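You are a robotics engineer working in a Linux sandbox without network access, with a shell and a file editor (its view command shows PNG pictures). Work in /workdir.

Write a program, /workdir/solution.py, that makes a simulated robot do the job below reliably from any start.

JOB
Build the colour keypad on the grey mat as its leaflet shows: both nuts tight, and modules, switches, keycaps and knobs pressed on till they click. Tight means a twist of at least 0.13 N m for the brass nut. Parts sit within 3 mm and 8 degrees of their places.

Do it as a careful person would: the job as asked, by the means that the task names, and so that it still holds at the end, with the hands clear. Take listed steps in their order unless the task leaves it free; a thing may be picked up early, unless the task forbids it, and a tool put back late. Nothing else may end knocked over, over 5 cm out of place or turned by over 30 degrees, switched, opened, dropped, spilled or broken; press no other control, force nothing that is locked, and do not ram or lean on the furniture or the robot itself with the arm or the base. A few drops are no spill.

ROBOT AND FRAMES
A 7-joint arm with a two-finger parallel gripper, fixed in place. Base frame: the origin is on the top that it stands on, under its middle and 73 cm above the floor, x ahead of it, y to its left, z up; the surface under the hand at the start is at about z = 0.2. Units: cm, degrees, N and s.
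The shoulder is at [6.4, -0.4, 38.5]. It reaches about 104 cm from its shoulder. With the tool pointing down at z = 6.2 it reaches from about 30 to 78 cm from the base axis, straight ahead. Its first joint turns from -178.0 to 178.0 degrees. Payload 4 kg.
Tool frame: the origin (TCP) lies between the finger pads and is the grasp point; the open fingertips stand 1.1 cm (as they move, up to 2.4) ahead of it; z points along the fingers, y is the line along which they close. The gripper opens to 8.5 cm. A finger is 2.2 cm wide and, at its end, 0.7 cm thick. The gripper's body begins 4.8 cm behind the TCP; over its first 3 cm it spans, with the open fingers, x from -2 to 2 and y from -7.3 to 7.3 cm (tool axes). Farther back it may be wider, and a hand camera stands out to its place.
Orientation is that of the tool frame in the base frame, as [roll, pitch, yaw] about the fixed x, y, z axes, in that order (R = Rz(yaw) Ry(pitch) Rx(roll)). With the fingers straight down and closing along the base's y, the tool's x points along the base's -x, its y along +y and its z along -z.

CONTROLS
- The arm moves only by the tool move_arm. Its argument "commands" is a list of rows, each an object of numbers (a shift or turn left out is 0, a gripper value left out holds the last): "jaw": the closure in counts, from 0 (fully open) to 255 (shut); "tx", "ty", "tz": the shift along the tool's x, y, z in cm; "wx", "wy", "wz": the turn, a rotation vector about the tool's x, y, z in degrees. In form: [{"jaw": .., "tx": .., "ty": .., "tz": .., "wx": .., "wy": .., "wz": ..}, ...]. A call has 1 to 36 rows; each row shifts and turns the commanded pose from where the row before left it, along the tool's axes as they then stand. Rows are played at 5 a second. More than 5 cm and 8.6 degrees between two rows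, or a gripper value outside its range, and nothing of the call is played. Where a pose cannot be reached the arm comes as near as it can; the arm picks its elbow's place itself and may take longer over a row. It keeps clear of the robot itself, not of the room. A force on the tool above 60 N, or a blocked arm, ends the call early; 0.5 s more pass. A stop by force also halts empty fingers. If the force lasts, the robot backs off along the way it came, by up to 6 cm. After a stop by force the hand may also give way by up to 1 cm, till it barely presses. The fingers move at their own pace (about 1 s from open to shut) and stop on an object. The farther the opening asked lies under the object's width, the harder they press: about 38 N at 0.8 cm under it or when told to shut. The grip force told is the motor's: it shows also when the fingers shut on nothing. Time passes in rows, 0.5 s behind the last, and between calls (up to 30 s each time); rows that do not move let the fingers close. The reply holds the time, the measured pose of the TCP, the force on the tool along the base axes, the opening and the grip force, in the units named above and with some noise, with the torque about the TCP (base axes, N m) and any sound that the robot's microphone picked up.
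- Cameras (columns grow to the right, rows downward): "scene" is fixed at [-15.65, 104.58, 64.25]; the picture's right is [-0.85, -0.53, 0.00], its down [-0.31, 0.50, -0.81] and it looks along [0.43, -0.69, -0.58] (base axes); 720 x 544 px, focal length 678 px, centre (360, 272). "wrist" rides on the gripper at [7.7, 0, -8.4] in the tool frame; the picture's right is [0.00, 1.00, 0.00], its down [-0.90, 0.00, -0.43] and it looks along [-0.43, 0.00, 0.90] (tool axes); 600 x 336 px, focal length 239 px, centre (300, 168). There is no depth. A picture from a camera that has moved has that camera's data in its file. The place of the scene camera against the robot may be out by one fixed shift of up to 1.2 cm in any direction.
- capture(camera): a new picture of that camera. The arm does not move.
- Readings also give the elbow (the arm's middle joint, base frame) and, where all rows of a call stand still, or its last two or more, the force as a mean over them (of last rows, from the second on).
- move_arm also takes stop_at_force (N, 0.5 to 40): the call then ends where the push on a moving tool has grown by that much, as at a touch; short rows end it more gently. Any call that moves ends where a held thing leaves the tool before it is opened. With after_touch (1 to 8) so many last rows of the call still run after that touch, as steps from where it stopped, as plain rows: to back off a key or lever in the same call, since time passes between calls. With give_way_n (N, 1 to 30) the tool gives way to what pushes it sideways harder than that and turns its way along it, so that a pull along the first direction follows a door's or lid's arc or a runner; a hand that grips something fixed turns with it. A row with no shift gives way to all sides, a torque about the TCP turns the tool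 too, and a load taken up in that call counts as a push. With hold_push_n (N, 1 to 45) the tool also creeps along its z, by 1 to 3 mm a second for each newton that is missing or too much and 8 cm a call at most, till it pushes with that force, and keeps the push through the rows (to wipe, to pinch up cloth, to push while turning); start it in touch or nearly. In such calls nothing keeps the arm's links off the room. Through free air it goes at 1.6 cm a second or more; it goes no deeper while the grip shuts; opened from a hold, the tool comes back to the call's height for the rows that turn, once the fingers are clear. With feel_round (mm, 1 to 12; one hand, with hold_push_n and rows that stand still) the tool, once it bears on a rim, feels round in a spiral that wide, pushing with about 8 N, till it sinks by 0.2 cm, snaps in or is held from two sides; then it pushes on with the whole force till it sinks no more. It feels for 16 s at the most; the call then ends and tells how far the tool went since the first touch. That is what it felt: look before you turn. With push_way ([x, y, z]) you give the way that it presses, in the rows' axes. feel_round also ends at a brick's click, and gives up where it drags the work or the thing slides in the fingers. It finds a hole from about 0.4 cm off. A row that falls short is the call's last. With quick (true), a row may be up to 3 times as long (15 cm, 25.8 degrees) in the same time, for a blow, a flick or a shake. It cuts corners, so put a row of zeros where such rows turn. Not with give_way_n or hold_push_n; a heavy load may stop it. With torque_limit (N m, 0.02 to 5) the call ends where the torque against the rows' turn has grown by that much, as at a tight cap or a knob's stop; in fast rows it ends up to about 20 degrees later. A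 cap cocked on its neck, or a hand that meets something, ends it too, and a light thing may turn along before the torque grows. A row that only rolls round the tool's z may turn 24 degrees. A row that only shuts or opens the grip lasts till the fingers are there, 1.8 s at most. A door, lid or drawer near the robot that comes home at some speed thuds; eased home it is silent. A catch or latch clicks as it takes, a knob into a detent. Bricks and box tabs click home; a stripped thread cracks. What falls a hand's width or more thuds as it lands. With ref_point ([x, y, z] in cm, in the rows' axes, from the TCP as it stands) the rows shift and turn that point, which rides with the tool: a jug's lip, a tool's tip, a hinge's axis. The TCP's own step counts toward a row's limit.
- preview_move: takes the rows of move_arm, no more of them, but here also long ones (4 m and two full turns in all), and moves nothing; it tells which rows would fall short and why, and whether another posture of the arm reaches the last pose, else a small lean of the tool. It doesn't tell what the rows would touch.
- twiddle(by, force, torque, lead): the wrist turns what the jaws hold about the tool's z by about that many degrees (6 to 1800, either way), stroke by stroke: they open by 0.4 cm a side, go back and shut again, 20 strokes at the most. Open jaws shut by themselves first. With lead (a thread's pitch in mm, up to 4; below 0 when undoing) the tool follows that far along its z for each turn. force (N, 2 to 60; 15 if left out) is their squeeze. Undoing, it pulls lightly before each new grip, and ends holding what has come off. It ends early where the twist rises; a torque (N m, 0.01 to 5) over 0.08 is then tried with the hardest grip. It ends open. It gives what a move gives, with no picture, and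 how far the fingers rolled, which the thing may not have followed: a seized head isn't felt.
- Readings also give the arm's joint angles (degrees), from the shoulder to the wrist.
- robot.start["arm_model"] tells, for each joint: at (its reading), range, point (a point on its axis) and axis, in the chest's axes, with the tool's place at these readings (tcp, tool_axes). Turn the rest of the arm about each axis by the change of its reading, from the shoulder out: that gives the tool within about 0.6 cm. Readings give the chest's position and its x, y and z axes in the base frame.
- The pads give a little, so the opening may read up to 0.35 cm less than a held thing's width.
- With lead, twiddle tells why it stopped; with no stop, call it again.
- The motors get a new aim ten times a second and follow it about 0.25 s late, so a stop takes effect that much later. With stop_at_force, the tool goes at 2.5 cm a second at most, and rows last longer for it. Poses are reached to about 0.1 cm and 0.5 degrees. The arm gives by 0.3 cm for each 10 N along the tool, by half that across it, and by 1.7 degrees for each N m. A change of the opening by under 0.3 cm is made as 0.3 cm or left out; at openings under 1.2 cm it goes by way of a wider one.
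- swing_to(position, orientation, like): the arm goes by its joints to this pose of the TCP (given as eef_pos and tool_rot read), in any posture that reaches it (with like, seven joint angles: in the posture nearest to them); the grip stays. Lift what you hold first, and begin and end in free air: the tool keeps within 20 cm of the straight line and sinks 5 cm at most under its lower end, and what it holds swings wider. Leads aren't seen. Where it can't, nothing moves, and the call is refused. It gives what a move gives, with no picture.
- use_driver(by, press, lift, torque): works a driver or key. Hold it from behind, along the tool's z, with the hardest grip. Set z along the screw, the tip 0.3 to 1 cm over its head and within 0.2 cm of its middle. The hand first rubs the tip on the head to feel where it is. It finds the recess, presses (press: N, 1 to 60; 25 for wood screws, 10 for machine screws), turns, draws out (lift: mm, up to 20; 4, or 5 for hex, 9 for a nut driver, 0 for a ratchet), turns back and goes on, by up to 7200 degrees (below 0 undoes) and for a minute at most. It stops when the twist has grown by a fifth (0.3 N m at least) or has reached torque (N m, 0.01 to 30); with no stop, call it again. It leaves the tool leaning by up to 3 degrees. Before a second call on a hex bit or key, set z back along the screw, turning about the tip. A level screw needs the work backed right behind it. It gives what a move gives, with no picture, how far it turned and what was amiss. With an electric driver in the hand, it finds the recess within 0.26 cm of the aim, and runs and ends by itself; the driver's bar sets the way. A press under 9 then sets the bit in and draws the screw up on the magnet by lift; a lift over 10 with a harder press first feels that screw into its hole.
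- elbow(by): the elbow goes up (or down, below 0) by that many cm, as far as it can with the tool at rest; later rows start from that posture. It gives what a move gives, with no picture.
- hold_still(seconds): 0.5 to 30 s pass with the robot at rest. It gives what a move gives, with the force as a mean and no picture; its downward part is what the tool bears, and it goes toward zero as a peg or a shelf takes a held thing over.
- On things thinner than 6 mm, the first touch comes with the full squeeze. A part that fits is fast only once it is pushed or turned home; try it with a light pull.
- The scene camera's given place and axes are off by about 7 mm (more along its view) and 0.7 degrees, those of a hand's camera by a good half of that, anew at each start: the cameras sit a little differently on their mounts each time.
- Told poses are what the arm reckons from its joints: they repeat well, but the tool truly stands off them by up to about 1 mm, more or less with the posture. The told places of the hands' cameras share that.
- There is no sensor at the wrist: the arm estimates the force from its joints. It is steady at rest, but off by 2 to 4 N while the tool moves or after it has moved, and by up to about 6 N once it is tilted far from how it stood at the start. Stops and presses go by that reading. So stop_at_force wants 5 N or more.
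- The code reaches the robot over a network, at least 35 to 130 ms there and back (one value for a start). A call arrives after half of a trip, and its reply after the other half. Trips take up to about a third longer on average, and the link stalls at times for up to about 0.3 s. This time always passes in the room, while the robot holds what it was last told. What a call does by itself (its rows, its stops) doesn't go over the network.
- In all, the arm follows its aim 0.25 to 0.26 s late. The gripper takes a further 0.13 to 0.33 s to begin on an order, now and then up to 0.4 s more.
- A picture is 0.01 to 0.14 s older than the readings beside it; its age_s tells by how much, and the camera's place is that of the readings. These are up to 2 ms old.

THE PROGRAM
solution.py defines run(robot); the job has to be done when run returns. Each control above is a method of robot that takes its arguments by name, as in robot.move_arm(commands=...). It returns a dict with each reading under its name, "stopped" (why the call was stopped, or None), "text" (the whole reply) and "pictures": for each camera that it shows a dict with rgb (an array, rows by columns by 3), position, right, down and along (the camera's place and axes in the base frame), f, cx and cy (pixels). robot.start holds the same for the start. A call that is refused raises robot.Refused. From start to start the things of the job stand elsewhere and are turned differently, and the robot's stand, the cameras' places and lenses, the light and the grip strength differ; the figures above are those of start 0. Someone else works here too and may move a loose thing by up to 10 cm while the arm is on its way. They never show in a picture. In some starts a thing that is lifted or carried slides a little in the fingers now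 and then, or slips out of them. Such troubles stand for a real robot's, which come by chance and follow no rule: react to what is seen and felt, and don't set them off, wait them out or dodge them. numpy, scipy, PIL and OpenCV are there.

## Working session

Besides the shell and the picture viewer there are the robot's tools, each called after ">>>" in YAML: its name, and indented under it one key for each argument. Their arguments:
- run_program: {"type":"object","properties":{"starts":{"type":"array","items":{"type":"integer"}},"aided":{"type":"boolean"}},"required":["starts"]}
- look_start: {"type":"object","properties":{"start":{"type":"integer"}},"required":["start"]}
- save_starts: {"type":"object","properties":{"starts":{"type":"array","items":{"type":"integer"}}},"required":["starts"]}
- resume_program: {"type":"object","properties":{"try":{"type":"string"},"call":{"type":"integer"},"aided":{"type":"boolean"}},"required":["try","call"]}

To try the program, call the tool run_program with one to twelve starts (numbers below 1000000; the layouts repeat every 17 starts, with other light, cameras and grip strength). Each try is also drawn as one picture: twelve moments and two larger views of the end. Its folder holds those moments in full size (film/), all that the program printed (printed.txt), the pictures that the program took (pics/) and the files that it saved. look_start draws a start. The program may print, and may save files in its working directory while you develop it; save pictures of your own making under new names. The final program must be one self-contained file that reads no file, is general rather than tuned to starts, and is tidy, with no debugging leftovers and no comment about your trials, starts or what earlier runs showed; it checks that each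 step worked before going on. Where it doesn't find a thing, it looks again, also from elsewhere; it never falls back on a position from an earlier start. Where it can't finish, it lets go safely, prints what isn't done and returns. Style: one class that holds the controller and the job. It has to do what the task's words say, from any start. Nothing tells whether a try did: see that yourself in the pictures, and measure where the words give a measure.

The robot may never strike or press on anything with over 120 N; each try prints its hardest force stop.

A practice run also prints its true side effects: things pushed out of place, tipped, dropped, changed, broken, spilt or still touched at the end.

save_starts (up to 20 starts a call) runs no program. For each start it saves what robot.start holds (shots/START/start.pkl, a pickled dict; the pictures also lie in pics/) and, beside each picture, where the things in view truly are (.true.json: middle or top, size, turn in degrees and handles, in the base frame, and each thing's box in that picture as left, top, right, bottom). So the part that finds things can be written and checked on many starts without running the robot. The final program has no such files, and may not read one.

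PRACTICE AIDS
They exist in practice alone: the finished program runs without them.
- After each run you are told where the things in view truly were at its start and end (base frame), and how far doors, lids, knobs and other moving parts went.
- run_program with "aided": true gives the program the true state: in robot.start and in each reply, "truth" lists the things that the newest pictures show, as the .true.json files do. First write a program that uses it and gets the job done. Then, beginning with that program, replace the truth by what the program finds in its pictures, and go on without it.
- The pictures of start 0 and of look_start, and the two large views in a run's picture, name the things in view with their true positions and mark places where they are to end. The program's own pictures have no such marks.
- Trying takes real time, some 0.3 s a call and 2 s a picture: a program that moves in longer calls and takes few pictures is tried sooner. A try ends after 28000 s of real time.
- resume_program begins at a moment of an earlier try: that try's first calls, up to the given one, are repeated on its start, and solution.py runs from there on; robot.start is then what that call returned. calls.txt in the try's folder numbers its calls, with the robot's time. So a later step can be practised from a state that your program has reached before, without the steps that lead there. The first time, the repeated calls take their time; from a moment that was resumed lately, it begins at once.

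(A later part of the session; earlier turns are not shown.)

```bash
cd /workdir; cat build.sh; wc -l src/*; cat src/a_geometry.py src/b_models.py
```

```text
#!/bin/bash
cd /workdir; cat src/[a-d]_*.py > core.py; cat src/[a-z]_*.py > full.py
   86 src/a_geometry.py
  235 src/b_models.py
  288 src/c_vision.py
   55 src/d_parts.py
  143 src/e_reach.py
   12 src/f_trouble.py
  269 src/g_controller.py
  301 src/h_survey.py
  188 src/i_hand.py
  264 src/j_keypad.py
    4 src/z_run.py
 1845 total
"""Builds the colour keypad on the grey mat, in the order of its leaflet.

Units are cm, degrees, N and N m. Poses are 4 x 4 matrices in the base frame unless named otherwise.
Things are found by fitting small solid models to the edges in the wrist camera's pictures.
"""
from contextlib import suppress
from dataclasses import dataclass
from functools import cache
from itertools import product
from types import SimpleNamespace

import cv2
import numpy as np
from scipy import fft
from scipy.spatial.transform import Rotation

# ---------------------------------------------------------------------------------------- geometry

UP = np.array([0.0, 0.0, 1.0])
inverse = np.linalg.inv
norm = np.linalg.norm


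def shift(x=0.0, y=0.0, z=0.0):
    pose = np.eye(4)
    pose[:3, 3] = x, y, z
    return pose


def turn(x=0.0, y=0.0, z=0.0):
    """The turn by a rotation vector."""
    pose = np.eye(4)
    pose[:3, :3] = Rotation.from_rotvec([x, y, z], degrees=True).as_matrix()
    return pose


def frame(x, y, z, yaw=0.0):
    return shift(x, y, z) @ turn(z=yaw)


def carry(pose, points):
    return np.asarray(points, float) @ pose[:3, :3].T + pose[:3, 3]


def rotation_vector(pose):
    return Rotation.from_matrix(pose[:3, :3]).as_rotvec(degrees=True)


def wrap(angle, period=360.0):
    return (angle + period / 2) % period - period / 2


def yaw_of(pose):
    return np.degrees(np.arctan2(-pose[0, 1], pose[1, 1]))


def tip_of(pose):
    """How far a pose is tipped about its own y axis."""
    return np.degrees(np.arctan2(-pose[2, 0], pose[2, 2]))


def tilt_of(pose):
    return np.degrees(np.arccos(np.clip(pose[2, 2], -1, 1)))


def apart(first, second):
    """The level distance between two poses."""
    return norm(first[:2, 3] - second[:2, 3])


def unit(vectors):
    return vectors / np.maximum(norm(vectors, axis=-1, keepdims=True), 1e-9)


def oblong(length, width, z, x=0.0, y=0.0):
    corners = np.array([[-1, -1, 0], [1, -1, 0], [1, 1, 0], [-1, 1, 0]])
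    return corners * [length / 2, width / 2, 0] + [x, y, z]


def disc(radius, z, x=0.0, y=0.0):
    count = 16 if radius > 0.4 else 8
    angles = np.arange(count) * 2 * np.pi / count
    radius /= np.cos(np.pi / count) ** 0.67
    return np.c_[x + radius * np.cos(angles), y + radius * np.sin(angles), np.full(count, z)]


# ------------------------------------------------------------------------------------------ models

# The step in (log brightness, red over green, yellow over blue) from the surroundings into each paint.
CONTRAST = {
    "light": (1.0, 0.0, 0.0), "dark": (-1.0, 0.0, 0.0), "black": (-1.0, 0.0, 0.0), "shadow": (-1.0, 0.0, 0.0),
    "red": (0.0, 0.7, 0.3), "green": (0.0, -0.9, 0.2), "blue": (0.0, -0.3, -0.8),
    "yellow": (0.0, 0.2, 0.8), "purple": (0.0, 0.5, -0.8), "white": (1.0, 0.0, 0.0),
    "cream": (0.9, 0.0, 0.8), "brass": (0.0, 0.3, 0.8), "wood": (0.0, 0.8, 0.8),
    "navy": (-0.25, -0.3, -0.9), "tin": (0.3, 0.3, 0.9), "bare": (0.0, 1.2, -0.3),
}
# The same for upright faces, which lie in the shade.
SIDE_CONTRAST = {**CONTRAST, "white": (-1.0, 0.0, 0.0)}
SHADED = ("red", "green", "blue", "yellow", "purple", "white", "cream", "brass")


def solid(paint, *levels):
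    """A convex solid through the given outlines, from the bottom up; one outline makes a flat mark."""
    sides = [unit(np.cross(np.roll(low, -1, 0) - low, high - low)) for low, high in zip(levels, levels[1:])]
    bands = [np.tile(-UP, (len(levels[0]), 1)), *sides, np.tile(UP, (len(levels[0]), 1))]
    edges = [(ring, np.roll(ring, -1, 0), below, above) for ring, below, above in zip(levels, bands, bands[1:])]
    edges += [(low, high, side, np.roll(side, 1, 0)) for low, high, side in zip(levels, levels[1:], sides)]
    normals = np.vstack([-UP, UP, *sides])
    anchors = np.vstack([levels[0][0], levels[-1][0], *levels[:-1]])
    corners = np.vstack(levels)
    return SimpleNamespace(paint=paint, levels=levels, corners=corners, low=corners.min(0), high=corners.max(0),
                           flat=not sides,
                           edges=[np.vstack(column) for column in zip(*edges)],
                           planes=np.c_[normals, -np.sum(normals * anchors, 1)])


def block(paint, length, width, bottom, top, x=0.0, y=0.0):
    return solid(paint, oblong(length, width, bottom, x, y), oblong(length, width, top, x, y))


def drum(paint, radius, bottom, top, x=0.0, y=0.0):
    return solid(paint, disc(radius, bottom, x, y), disc(radius, top, x, y))


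def moved(solids, pose):
    return [solid(body.paint, *(carry(pose, level) for level in body.levels)) for body in solids]


def model(solids, spacing, glinting=None):
    """Sample points along the edges of some solids, with the two faces that meet at each.

    A solid without paint only hides others. glinting is a second model, for a part that looks different where it
    mirrors the light.
    """
    rows = []
    for index, body in enumerate(solids):
        for start, end, first, second in zip(*body.edges) if body.paint else []:
            length = norm(end - start)
            count = max(1, int(length / spacing))
            for share in (np.arange(count) + 0.5) / count:
                rows.append([*(start + share * (end - start)), *unit(end - start), *first, *second,
                             *body.corners.mean(0), *CONTRAST[body.paint], index, min(1, length / spacing)])
    table = np.array(rows)
    paints = np.array([body.paint or "" for body in solids])[table[:, 18].astype(int)]
    corners = np.vstack([body.corners for body in solids])
    alike = [body for body in solids if body.paint in SHADED and sum(other.paint == body.paint for other in solids) > 1]
    return SimpleNamespace(solids=solids, alike=alike, point=table[:, 0:3], tangent=table[:, 3:6], first=table[:, 6:9],
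                           second=table[:, 9:12], inside=table[:, 12:15], contrast=table[:, 15:18],
                           side_contrast=np.array([SIDE_CONTRAST[paint] for paint in paints]),
                           weight=table[:, 19], shaded=np.isin(paints, SHADED), paint=paints,
                           corners=corners, low=corners.min(0), high=corners.max(0), glinting=glinting)


# The keypad's frame: x runs from the modules to the knobs, y to the back row of keys, z = 0 under the base.
STUDS = (-10.8, 10.8)
SOCKETS = {"radio": -7.5, "screen": -4.1}
KEYS = {"red": (-0.8, 1.55), "green": (2.0, 1.55), "blue": (4.8, 1.55),
        "yellow": (-0.8, -1.55), "white": (2.0, -1.55), "purple": (4.8, -1.55)}
SHAFTS = ((7.9, 1.55), (7.9, -1.55))
MAT_TOP, RACK_TOP = 0.2, 1.2

PIN_ROWS = [solid("light", oblong(0.22, 3.25, 0.93, x)) for x in (-0.8, 0.8)]
PLUG = block("shadow", 0.9, 2.5, 0, 0.7)
GLASS = block("black", 1.42, 3.4, 0.92, 1.3)


def radio_fittings(paint):
    """The radio's shield, its socket at the front and its aerial at the back."""
    return [block(paint, 1.25, 1.7, 0.92, 1.2, 0, 0.28), block(paint, 0.72, 0.56, 0.92, 1.24, 0, -1.47),
            solid(paint, oblong(1.22, 0.42, 0.93, 0, 1.49))]


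MODELS = {
    "mat": model([solid("dark", oblong(55, 32, 0))], 1.0),
    "leaflet": model([solid("dark", oblong(18.55, 5.2, 0, 10.3, 4.4))], 0.3),
    "rack": model([block("wood", 1.0, 16.0, 0, 1.0, x) for x in (-6.5, 6.5)] + [block("wood", 12, 1.0, 0, 0.6)], 0.5),
    "base": model([block("dark", 24.95, 6.95, 0.35, 1.0), solid("light", oblong(24.7, 6.7, 1.0))]
                  + [block("dark", 19, 0.6, 1.0, 1.6, 0, y) for y in (-2, 2)]
                  + [solid("brass", disc(0.55, 1.45, x)) for x in STUDS]
                  + [solid("light", disc(0.2, 3.3, x)) for x in STUDS], 0.4),
    "board": model([solid("green", oblong(23.56, 5.8, 0.2))]
                   + [block(None, 20, 0.35, 0, 0.6, 0, y) for y in (-2.8, 2.8)]
                   + [solid("brass", disc(0.63, 0.6, x)) for x in STUDS]
                   + [solid("dark", disc(0.3, 0.6, x)) for x in STUDS]
                   + [block("bare", 1.55, 3.14, 0.2, 1.05, x) for x in SOCKETS.values()]
                   + [block("bare", 1.2, 1.2, 0.2, 0.62, *at) for at in SHAFTS]
                   + [solid("light", oblong(0.44, 0.4, 0.28, x, y - 0.38)) for x, y in KEYS.values()]
                   + [solid("bare", oblong(1.1, 0.44, 0.28, x, y + 0.32)) for x, y in KEYS.values()], 0.35),
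    "plate": model([solid("light", oblong(23.6, 5.79, 0.3))]
                   + [solid("dark", disc(0.3, 0.3, x)) for x in STUDS]
                   + [solid("dark", oblong(1.74, 3.32, 0.3, x)) for x in SOCKETS.values()]
                   + [solid("dark", oblong(1.4, 1.4, 0.3, *at)) for at in KEYS.values()]
                   + [solid("dark", disc(0.55, 0.3, *at)) for at in SHAFTS], 0.35),
    "nut": model([drum("brass", 1.06, 0.4, 1.4), solid("dark", disc(0.25, 1.4)),
                  drum("brass", 0.6, 0, 0.4), solid("dark", disc(0.29, 0))], 0.2),
    "radio": model([block("navy", 1.9, 3.6, 0.7, 0.92), *radio_fittings("tin"), PLUG], 0.2,
                   glinting=model([*PIN_ROWS, *radio_fittings("light")], 0.2)),
    "screen": model([block("black", 1.9, 3.6, 0.7, 0.92), GLASS, PLUG], 0.2, glinting=model([*PIN_ROWS, GLASS], 0.2)),
    "switch": model([solid("cream", oblong(1.55, 1.55, 0.5), oblong(1.55, 1.55, 1.2), oblong(1.27, 1.27, 1.33)),
                     block("red", 0.45, 0.45, 1.33, 1.65), block("shadow", 1.38, 1.38, 0, 0.5)], 0.15),
    "knob": model([drum("black", 0.88, 0, 1.62), solid("light", disc(0.72, 1.62)), solid("shadow", disc(0.4, 0))], 0.2),
    **{colour: model([solid(colour, oblong(1.79, 1.79, 0), oblong(1.79, 1.79, 0.8), oblong(1.4, 1.4, 1.2)),
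                      solid("shadow", oblong(0.76, 0.76, 0))], 0.2)
       for colour in KEYS},
}
OUTLINES = {**MODELS, "base": model([solid("dark", oblong(24.95, 6.95, 1.0))] + MODELS["base"].solids[2:6], 0.4)}


def part(period, width, grip, entry, bulk, hue=None, chance=0.45):
    """What the job needs to know of a kind of part.

    period is the turn after which it looks the same, width its size between the fingers, grip the height of the
    fingertips over its bottom, entry the height over its seat at which it can first meet the keypad, bulk the room
    it takes, hue its colour, and chance the likeness that other things reach.
    """
    return SimpleNamespace(period=period, width=width, grip=grip, entry=entry, bulk=bulk, hue=hue, chance=chance)


def lump(length, width, height, x=0.0):
    return [block("dark", length, width, 0, height, x)]


CAP_HUES = {"red": (0.93, 0.52), "green": (-0.67, 0.22), "blue": (-0.22, -0.71),
            "yellow": (0.18, 0.8), "white": (0.03, 0.05), "purple": (0.4, -0.35)}
PARTS = {
    "rack": part(180, None, None, None, MODELS["rack"].solids, chance=0.08),
    "base": part(180, 7.0, 0.2, None, lump(25, 7, 1.6) + [lump(1, 1, 3.3, x)[0] for x in STUDS], chance=0.33),
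    "board": part(360, 5.8, 0.05, 1.7, lump(23.6, 5.8, 0.6) + lump(5, 3.2, 1.05, -5.8) + lump(0.6, 3.7, 2.3, 7.9),
                  chance=0.35),
    "plate": part(360, 5.8, -0.6, 1.7, lump(23.6, 5.8, 0.3), chance=0.4),
    "nut": part(15, 2.1, 0.35, 0.8, lump(1.9, 1.9, 1.4), (0.3, 0.7)),
    "radio": part(360, 3.6, 0.55, 0.65, lump(1.9, 3.6, 1.3), (-0.08, -0.28), 0.34),
    "screen": part(180, 3.6, 0.55, 0.65, lump(1.9, 3.6, 1.3), (0.03, 0.03), 0.48),
    "switch": part(90, 1.55, 0.65, 0.5, lump(1.55, 1.55, 1.65), (0.2, 0.2), 0.38),
    "knob": part(15, 1.76, 0.45, 1.15, lump(1.6, 1.6, 1.62), (0.02, 0.02)),
    **{colour: part(90, 1.8, 0.15, 0.4, lump(1.8, 1.8, 1.2), hue) for colour, hue in CAP_HUES.items()},
}
SMALL = [kind for kind, entry in PARTS.items() if entry.hue]

# The leaflet's steps: each part with its seat in the keypad's frame.
STEPS = [SimpleNamespace(kind=kind, seat=shift(*at)) for kind, *at in (
    ("base", 0, 0, 0), ("board", 0, 0, 1.6), ("plate", 0, 0, 2.2),
    *(("nut", x, 0, 2.5) for x in STUDS),
    *((kind, x, 0, 2.02) for kind, x in SOCKETS.items()),
    *(("switch", *at, 2.0) for at in KEYS.values()),
    *((colour, *at, 3.3) for colour, at in KEYS.items()),
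    *(("knob", *at, 2.75) for at in SHAFTS))]


@dataclass(eq=False)
class Thing:
    """Something that is thought to lie at a pose.

    score is its last likeness, merit all the evidence for it, sure whether it is known which way up it lies, and
    grip its pose in the tool frame while it is held.
    """

    kind: str
    pose: np.ndarray
    score: float = 0.0
    merit: float = 1.0
    sure: bool = False
    grip: np.ndarray = None

    def __post_init__(self):
        self.bulk = PARTS[self.kind].bulk

    @property
    def middle(self):
        return middle_of(self.kind, self.pose)

    @property
    def toppled(self):
        return tilt_of(self.pose) > 5

    @property
    def plain(self):
        """Whether it is a small part that stands upright on the table or the mat."""
        return self.kind in SMALL and not self.toppled and self.pose[2, 3] < 0.5


def middle_of(kind, pose):
    return carry(pose, (MODELS[kind].low + MODELS[kind].high) / 2)


def resting(kind, spot, yaw, tip=0.0):
    """The pose of a small part that is tipped about its y axis and stands on a spot."""
    pose = turn(z=yaw) @ turn(y=tip)
    return shift(*(spot - np.append(middle_of(kind, pose)[:2], carry(pose, MODELS[kind].corners)[:, 2].min()))) @ pose


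def rest_poses(kind, spot):
    """For each way that a small part can lie, its poses on a spot."""
    period = PARTS[kind].period
    tips = (0, 45, 90, 180) + ((-45, -90) if period == 360 else ())
    return [[resting(kind, spot, yaw, tip) for yaw in range(0, 360 if tip % 180 else period, 15)] for tip in tips]


def nearest_twin(kind, pose, other):
    """Of the poses in which a part looks the same, the one that is turned most like another."""
    twins = [pose @ turn(z=spin) for spin in range(0, 360, PARTS[kind].period)]
    return max(twins, key=lambda twin: twin[:2, 1] @ other[:2, 1] - 2 * abs(twin[2, 1] - other[2, 1]))


def fingertip(opening):
    """How far the fingertips stand ahead of the TCP; they swing on an arc."""
    return 1.1 + 5.715 * (np.sqrt(1 - (opening / 11.43 - 0.094) ** 2) - 0.759)


def finger_solids(opening):
    """What the gripper hides from the wrist camera, in the tool frame."""
    tip, solids = fingertip(opening), [block("black", 4.4, 15, -9, -4.0)]
    for side in (-1, 1):
        inner = side * opening / 2
        solids += [solid("black", oblong(2.3, 1.7, tip - 3.8, 0, inner + side * 0.8),
                         oblong(2.3, 0.85, tip, 0, inner + side * 0.38)),
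                   solid("black", oblong(4, 7, -5, 0, inner + side * 3.5),
                         oblong(2.6, 3, tip - 3.8, 0, inner + side * 1.5))]
    return solids
```

```bash
cd /workdir; cat src/c_vision.py src/d_parts.py
```

```text
# ------------------------------------------------------------------------------------------ vision


def told_camera(picture):
    pose = shift(*picture["position"])
    axes = np.column_stack([picture["right"], picture["down"], picture["along"]])
    pose[:3, :3] = Rotation.from_matrix(axes).as_matrix()
    return pose


def neutral_colour(rgb):
    """The colour of the dull surfaces that fill most of a picture."""
    pixels = cv2.blur(rgb.astype(np.float32), (5, 5))[::4, ::4].reshape(-1, 3)
    brightness = pixels.mean(1)
    return np.median(pixels[brightness > 0.6 * np.median(brightness)], axis=0)


def make_view(picture, camera, neutral):
    """A picture as (log brightness, red over green, yellow over blue), with the neutral colour at zero."""
    rgb = cv2.GaussianBlur(picture["rgb"].astype(np.float32), (0, 0), 0.6) / np.float32(neutral)
    red, green, blue = rgb.transpose(2, 0, 1)
    level = rgb.mean(2)
    image = np.dstack([np.log((level + 0.3) / 1.3), (red - green) / (level + 0.25),
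                       ((red + green) / 2 - blue) / (level + 0.25)]).astype(np.float32)
    return SimpleNamespace(picture=picture, image=image, slope=np.dstack(np.gradient(image, axis=(1, 0))),
                           camera=camera, focal=picture["f"], centre=np.array([picture["cx"], picture["cy"]]),
                           size=np.array(image.shape[1::-1]), blockers=[])


def project(view, points):
    local = (np.asarray(points) - view.camera[:3, 3]) @ view.camera[:3, :3]
    return view.centre + view.focal * local[..., :2] / np.maximum(local[..., 2:], 1e-3)


def unproject(view, pixel, z):
    ray = view.camera[:3, :3] @ np.append((np.asarray(pixel) - view.centre) / view.focal, 1.0)
    return view.camera[:3, 3] + ray * (z - view.camera[2, 3]) / min(ray[2], -1e-3)


def middle_of_view(view):
    """The point of the table in the middle of what the fingers leave free of a view."""
    return unproject(view, view.centre - (0, 40), 0)


def sample(image, pixels):
    """Values at (rows, columns, 2) sub-pixel places."""
    places = np.clip(pixels - 0.5, -9, 9999).astype(np.float32)
    return cv2.remap(image, places, None, cv2.INTER_LINEAR, borderMode=cv2.BORDER_REPLICATE)


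def hidden(points, eye, solids):
    """Which points have one of the solids between them and the eye, all in the same frame."""
    result = np.zeros(len(points), bool)
    for body in solids:
        if not body.flat:
            height = points @ body.planes[:, :3].T + body.planes[:, 3] + 0.02
            slope = (eye - points) @ body.planes[:, :3].T
            crossing = -height / np.where(np.abs(slope) < 1e-9, 1e-9, slope)
            enter = np.where(slope < 0, crossing, 0).max(1)
            result |= np.maximum(enter, 0) < np.where(slope >= 0, crossing, 1).min(1).clip(max=1)
    return result


def in_sight(view, points):
    """Which points lie in the picture and clear of the hand and what it holds."""
    pixels = project(view, points)
    seen = np.all((pixels > 3) & (pixels < view.size - 3), axis=1)
    for pose, solids in view.blockers:
        back = inverse(pose)
        seen[seen] = ~hidden(carry(back, points[seen]), carry(back, view.camera[:3, 3]), solids)
    return seen


def visible_edges(view, shape, pose):
    """The edge points of a model that a view should show: outlines, and creases under lit faces."""
    eye = carry(inverse(pose), view.camera[:3, 3])
    ray = eye - shape.point
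    first, second = np.sum(shape.first * ray, 1) > 0, np.sum(shape.second * ray, 1) > 0
    lighter = (shape.first - shape.second) @ pose[2, :3]
    crease = first & second & shape.shaded & (np.abs(lighter) > 0.3)
    face = np.where(first[:, None], shape.first, shape.second)
    steep = (face @ pose[2, :3] < 0.3) & (np.sum(face * unit(ray), 1) > 0.2)
    contrast = np.where(steep[:, None], shape.side_contrast, shape.contrast)
    on_its_like = shape.shaded & hidden(shape.point, shape.point - ray, shape.alike)
    chosen = np.flatnonzero((first != second) & ~on_its_like | crease)
    chosen = chosen[~hidden(shape.point[chosen], eye, shape.solids)]
    chosen = chosen[in_sight(view, carry(pose, shape.point[chosen]))]
    crease, point = crease[chosen, None], shape.point[chosen]
    outward = np.where(crease, (shape.second - shape.first)[chosen] * np.sign(lighter[chosen, None]),
                       point - shape.inside[chosen])
    across = np.cross(ray[chosen], shape.tangent[chosen])
    across = (across * np.sign(np.sum(across * outward, 1, keepdims=True))) @ pose[:3, :3].T
    in_picture = across @ view.camera[:3, :2]
    point = carry(pose, point)
    depth = (point - view.camera[:3, 3]) @ view.camera[:3, 2:3]
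    scale = view.focal / depth / np.maximum(norm(in_picture, axis=1, keepdims=True), 1e-9)
    return SimpleNamespace(point=point, pixel=project(view, point), normal=unit(in_picture), gain=across * scale,
                           contrast=np.where(crease, [1.0, 0.0, 0.0], contrast[chosen]), paint=shape.paint[chosen],
                           course=shape.tangent[chosen, :2] ** 2,
                           weight=shape.weight[chosen] * np.where(crease[:, 0], 0.5, 1.0))


def measure_edges(view, edges, reach):
    """For each edge point: how many pixels outward the nearest fitting step lies, and how clear it is."""
    steps = np.arange(-reach - 1.5, reach + 1.6, 0.5)
    profile = sample(view.image, edges.pixel[:, None] + edges.normal[:, None] * steps[:, None])
    profile = np.einsum("nsc,nc->ns", profile, edges.contrast)
    drop, steps = profile[:, :-2] - profile[:, 2:], steps[1:-1]
    before, middle, after = drop[:, :-2], drop[:, 1:-1], drop[:, 2:]
    merit = np.sqrt(middle.clip(0)) * ((middle >= before) & (middle > after))
    merit *= np.exp(-0.5 * (steps[1:-1] / (0.8 * reach)) ** 2)
    best = np.arange(len(drop)), merit.argmax(1)
    bend = np.minimum(before[best] - 2 * middle[best] + after[best], -1e-6)
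    offset = steps[1:-1][best[1]] + np.clip(0.25 * (before[best] - after[best]) / bend, -0.5, 0.5)
    strength = middle[best].clip(0) * (merit[best] > 0)
    return offset, strength ** 2 / (strength ** 2 + 0.03 ** 2)


def best_shift(view, edges, reach):
    """The whole-pixel shift that lays a model's edges best on the picture's, and how well they lie then."""
    steps = np.arange(-reach, reach + 1)
    columns = np.clip(edges.pixel[:, :1].astype(int) + steps, 0, view.size[0] - 1)
    rows = np.clip(edges.pixel[:, 1:].astype(int) + steps, 0, view.size[1] - 1)
    wanted = -(edges.normal[:, :, None] * edges.contrast[:, None]).reshape(-1, 6, 1).astype(np.float32)
    drop = (view.slope[rows[:, :, None], columns[:, None]].reshape(len(rows), -1, 6) @ wanted)[..., 0]
    scores = edges.weight @ (drop / (np.abs(drop) + 0.04)) / edges.weight.sum()
    row, column = divmod(scores.argmax(), len(steps))
    return np.array([steps[column], steps[row]]), scores.max()


def looks_of(view, shape, pose):
    """The visible edges of each look that a model has."""
    looks = [visible_edges(view, look, pose) for look in (shape, shape.glinting) if look]
    return [edges for edges in looks if len(edges.point) >= 6]


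def likeness(view, shape, pose):
    """How well a view agrees with a model at a pose, from -1 to 1; the paint that agrees least counts extra."""
    best = 0.0
    for edges in looks_of(view, shape, pose):
        sides = sample(view.image, edges.pixel[:, None] + edges.normal[:, None] * [[-1], [1]])
        drop = np.sum((sides[:, 0] - sides[:, 1]) * edges.contrast, axis=1)
        agreement, weight = drop / (np.abs(drop) + 0.08), edges.weight / edges.weight.sum()
        paints = [weight * (edges.paint == paint) for paint in set(edges.paint) - {"shadow"}]
        least = min((share @ agreement / share.sum() for share in paints if share.sum() > 0.06), default=0.0)
        best = max(best, 0.6 * weight @ agreement + 0.4 * least)
    return best


def edge_equations(view, shape, pose, reach):
    """Offsets of a model's edges in a view, with robust weights and the share that is borne out."""
    looks = looks_of(view, shape, pose)
    if not looks:
        return None
    edges = looks[0] if len(looks) == 1 else max(looks, key=lambda look: best_shift(view, look, 1)[1])
    edges.offset, clarity = measure_edges(view, edges, reach)
    edges.clear = edges.weight * clarity
    edges.trust = edges.clear / (1 + (edges.offset / (0.35 * reach)) ** 2)
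    edges.borne = edges.clear * np.exp(-0.5 * (edges.offset / 0.8) ** 2)
    return edges


def borne_out(view, shape, pose):
    """The share of a model's edges that a view shows sharply in their places, allowing for bright things' bloom."""
    edges = edge_equations(view, shape, pose, 3)
    if not edges:
        return 0.0
    offsets = edges.offset - np.linspace(-1, 1, 9)[:, None]
    return (np.exp(-0.5 * (offsets / 0.7) ** 2) @ edges.clear).max() / edges.weight.sum()


def motion_rows(edges, pivot):
    """The pixels by which each edge point moves per cm and per degree about a pivot."""
    return np.c_[edges.gain, np.radians(np.cross(edges.point - pivot, edges.gain))]


def nudged(pose, step):
    """A pose moved by a shift and a turn about its own origin, both along the base axes."""
    return shift(*(pose[:3, 3] + step[:3])) @ turn(*step[3:]) @ shift(*-pose[:3, 3]) @ pose


LYING = (9, 9, 1e-3, 1e-3, 1e-3, 90)
TOPPLED = (9, 9, 0.05, 1e-3, 6, 90)
FREE = (9, 9, 0.3, 20, 20, 90)
IN_HAND = (0.5, 0.1, 0.2, 1, 3, 1)
FALLEN = (9, 9, 3, 20, 20, 90)


def refine(views, shape, pose, doubt=LYING, reaches=(4, 3, 2, 2, 1.5, 1.5), axes=np.eye(3)):
    """Fits a model's pose to the views. doubt is how far the shifts and turns along axes may be out.

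    The support is the share of its edges that is borne out, along its length or its width, whichever is less.
    """
    basis = np.kron(np.eye(2), axes) * doubt
    total, found = np.zeros(6), []
    for reach in reaches:
        found = [edges for view in views if (edges := edge_equations(view, shape, pose, reach))]
        if not found:
            return SimpleNamespace(pose=pose, support=0.0)
        rows = np.vstack([motion_rows(edges, pose[:3, 3]) for edges in found]) @ basis
        weighted = rows.T * np.concatenate([edges.trust for edges in found])
        step = np.linalg.solve(weighted @ rows + np.eye(6),
                               weighted @ np.concatenate([edges.offset for edges in found]) - total)
        pose, total = nudged(pose, basis @ step), total + step
    support = sum(edges.borne @ edges.course for edges in found) / sum(
        edges.weight @ edges.course + 0.5 for edges in found)
    return SimpleNamespace(pose=pose, support=support.min())


def refine_long(views, shape, pose, along=0.8, across=0.0):
    """Fits a long thing that may be out by so much along and across its length."""
    level = turn(z=yaw_of(pose))
    fits = [refine(views, shape, shift(*carry(level, (x, y, 0))) @ pose) for x, y in product(
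        *(np.arange(-slack, slack + 0.01, 0.4) for slack in (along, across)))]
    return refine(views, shape, max(fits, key=lambda fit: fit.support).pose)


def scan(views, shape, z, middle, within, scale, yaws, dull_inside=False):
    """Searches the table round a point for a large flat thing; gives its likeliest pose and the score."""
    count = fft.next_fast_len(int(2 * (within + shape.high[0] + 3) * scale))
    line = (np.arange(count) - count // 2) / scale
    grid = np.dstack([*np.meshgrid(line + middle[0], line + middle[1]), np.full((count, count), z + shape.point[0, 2])])
    kinds, kind_of = np.unique(shape.contrast, axis=0, return_inverse=True)
    slopes, colour, cover = np.zeros((len(kinds), count, count), complex), np.zeros((count, count)), 0
    for view in views:
        seen = cv2.erode(in_sight(view, grid.reshape(-1, 3)).reshape(count, count).astype(np.uint8), np.ones((5, 5)))
        pixels_per_cell = view.focal / norm(view.camera[:3, 3] - [*middle, z]) / scale
        image = sample(cv2.GaussianBlur(view.image, (0, 0), max(0.5, 0.6 * pixels_per_cell)), project(view, grid))
        down, right = np.gradient(np.moveaxis(image @ kinds.T, 2, 0), axis=(1, 2))
        slopes += seen * (right + 1j * down) / (np.hypot(right, down) + 0.03)
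        colour += seen * np.minimum(norm(image[..., 1:], axis=2) / 0.3, 1)
        cover = cover + seen
    spectra, colour = fft.fft2(slopes / np.maximum(cover, 1)), colour / np.maximum(cover, 1)
    colour_spectrum = fft.fft2(colour)
    barred = (norm(grid[..., :2], axis=2) < shape.high[1] + 12) | (np.hypot(*np.meshgrid(line, line)) > within)
    level = np.abs(shape.tangent[:, 2]) < 0.1
    weight = shape.weight * level / np.sum(shape.weight * level)
    normal = shape.tangent[:, 1] - 1j * shape.tangent[:, 0]
    best = (-np.inf, None)
    for yaw in yaws:
        cells = np.round(carry(turn(z=yaw), shape.point)[:, :2] * scale).astype(int)
        stamp = np.zeros(spectra.shape, complex)
        np.add.at(stamp, (kind_of, cells[:, 1], cells[:, 0]), -normal * weight * np.exp(1j * np.radians(yaw)))
        product = np.sum(spectra * np.conj(fft.fft2(stamp)), axis=0)
        if dull_inside:
            area = cv2.fillConvexPoly(np.zeros((count, count)), cv2.convexHull(cells + count // 2), 1.0)
            product -= colour_spectrum * np.conj(fft.fft2(fft.ifftshift(area))) / area.sum()
        scores = fft.ifft2(product).real - 9 * barred
        row, column = np.unravel_index(scores.argmax(), scores.shape)
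        if scores[row, column] > best[0]:
            best = (scores[row, column], frame(*grid[row, column, :2], z, yaw))
    return SimpleNamespace(score=best[0], pose=best[1])


def plate_in_view(view, plate):
    """The plate's pose in the camera's own frame, however far the camera's told place is out."""
    fits = [refine([view], MODELS["plate"], plate @ shift(*offset), (9, 9, 2, 3, 3, 9), (8, 6, 4, 3, 2, 1.5))
            for offset in product((0, -0.6, 0.6, -1.2, 1.2), (-0.5, 0.5), (-0.5, 0.5))]
    return inverse(view.camera) @ max(fits, key=lambda fit: fit.support).pose


def calibrate(views, mount, plate, height_doubt, guides=None):
    """Fits the wrist camera's place on the tool, and the plate's pose, to views of the plate.

    guides are the plate's poses in each camera's frame; they lead the first steps.
    """
    doubt = np.array([1, 1, 1, 0.6, 0.6, 0.6, 9, 9, height_doubt, 1e-3, 1e-3, 3])
    total = np.zeros(12)
    for count, reach in enumerate((4, 4, 4, 3, 2, 2, 1.5, 1.5)):
        normal, demand, supports = np.eye(12), -total, []
        for index, view in enumerate(views):
            view.camera = view.tool @ mount
            edges = edge_equations(view, MODELS["plate"], plate, reach)
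            supports.append(edges.borne.sum() / edges.weight.sum() if edges else 0.0)
            if edges:
                if guides and count < 2:
                    led = project(view, carry(view.camera @ guides[index] @ inverse(plate), edges.point))
                    edges.offset, edges.trust = np.sum((led - edges.pixel) * edges.normal, 1), edges.weight / 10
                of_camera = -motion_rows(edges, view.camera[:3, 3]) @ np.kron(np.eye(2), view.tool[:3, :3])
                rows = np.c_[of_camera, motion_rows(edges, plate[:3, 3])] * doubt
                normal += (rows.T * edges.trust) @ rows
                demand = demand + (rows.T * edges.trust) @ edges.offset
        step = np.linalg.solve(normal, demand)
        total += step
        mount, plate = nudged(mount, (step * doubt)[:6]), nudged(plate, (step * doubt)[6:])
    return SimpleNamespace(mount=mount, plate=plate, support=min(supports))


def blobs(view, middle, within):
    """Places round a point where something small stands out from its surroundings, with its colour."""
    line = np.arange(-within - 3, within + 3, 1 / 6)
    grid = np.dstack([*np.meshgrid(line + middle[0], line + middle[1]), np.full((len(line),) * 2, 0.9)])
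    image = sample(cv2.GaussianBlur(view.image, (0, 0), 0.6), project(view, grid))
    background = cv2.medianBlur(np.clip(image * 80 + 128, 0, 255).astype(np.uint8), 31) / 80 - 1.6
    excess = norm(image - background, axis=2)
    salience = cv2.GaussianBlur(excess / (excess + 0.25), (0, 0), 3.5)
    peaks = (salience == cv2.dilate(salience, np.ones((11, 11)))) & (salience > 0.25)
    peaks &= norm(grid[..., :2] - middle[:2], axis=2) < within
    weight = excess[..., None] ** 2
    colour = cv2.blur(image * weight, (7, 7)) / (cv2.blur(weight, (7, 7))[..., None] + 1e-9)
    seen = in_sight(view, grid[peaks])
    return [SimpleNamespace(point=point, colour=tint) for point, tint in zip(grid[peaks][seen], colour[peaks][seen])]


def locate(view, kind, poses, reach):
    """The best fit of a small part near the given poses, which may be out by reach."""
    shape, trials = MODELS[kind], []
    for pose in poses:
        centre = carry(pose, (shape.low + shape.high) / 2)
        for edges in looks_of(view, shape, pose):
            pixels, score = best_shift(view, edges, int(reach * view.focal / norm(centre - view.camera[:3, 3])) + 1)
            trials.append((score, shift(*(unproject(view, project(view, centre) + pixels, centre[2]) - centre)) @ pose))
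    if not trials:
        return None
    pose = refine([view], shape, max(trials, key=lambda trial: trial[0])[1], reaches=(2.5, 2, 1.5)).pose
    if in_sight(view, carry(pose, shape.point)).mean() < 0.8:
        return None
    return Thing(kind, pose, likeness(view, shape, pose))




def fit_from_all_sides(views, kind, poses):
    """The best fit of a small part to views from several sides, starting from poses that rest on one surface."""
    shape, fits = MODELS[kind], []
    for pose in [fit.pose for view in views if (fit := locate(view, kind, poses, 2.0))]:
        if 1 < tilt_of(pose) < 179:
            floor = carry(pose, shape.corners)[:, 2].min()
            pose = refine(views, shape, pose, TOPPLED, axes=turn(z=yaw_of(pose))[:3, :3]).pose
            pose = shift(z=floor - carry(pose, shape.corners)[:, 2].min()) @ pose
        pose = refine(views, shape, pose).pose
        fits.append(Thing(kind, pose, np.mean([borne_out(view, shape, pose) for view in views])))
    return max(fits, key=lambda fit: fit.score, default=Thing(kind, poses[0]))


def fit_fallen(views, kind, pose):
    """The best fit of a large part that may lie higher than a level pose, and may lean."""
    starts = [pose @ shift(0, across, height) @ turn(x=roll) for across, height, roll in product(
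        (0, -0.8, 0.8), (0, 1.2, 2.4), (0, -20, 20, -45, 45))]
    fits = [refine(views, MODELS[kind], start, FALLEN, (8, 6, 4, 3, 2)) for start in starts]
    pose = max(fits, key=lambda fit: fit.support).pose
    return max((refine(views, MODELS[kind], pose @ shift(along), FALLEN) for along in np.arange(-1.2, 1.3, 0.4)),
               key=lambda fit: fit.support)
```

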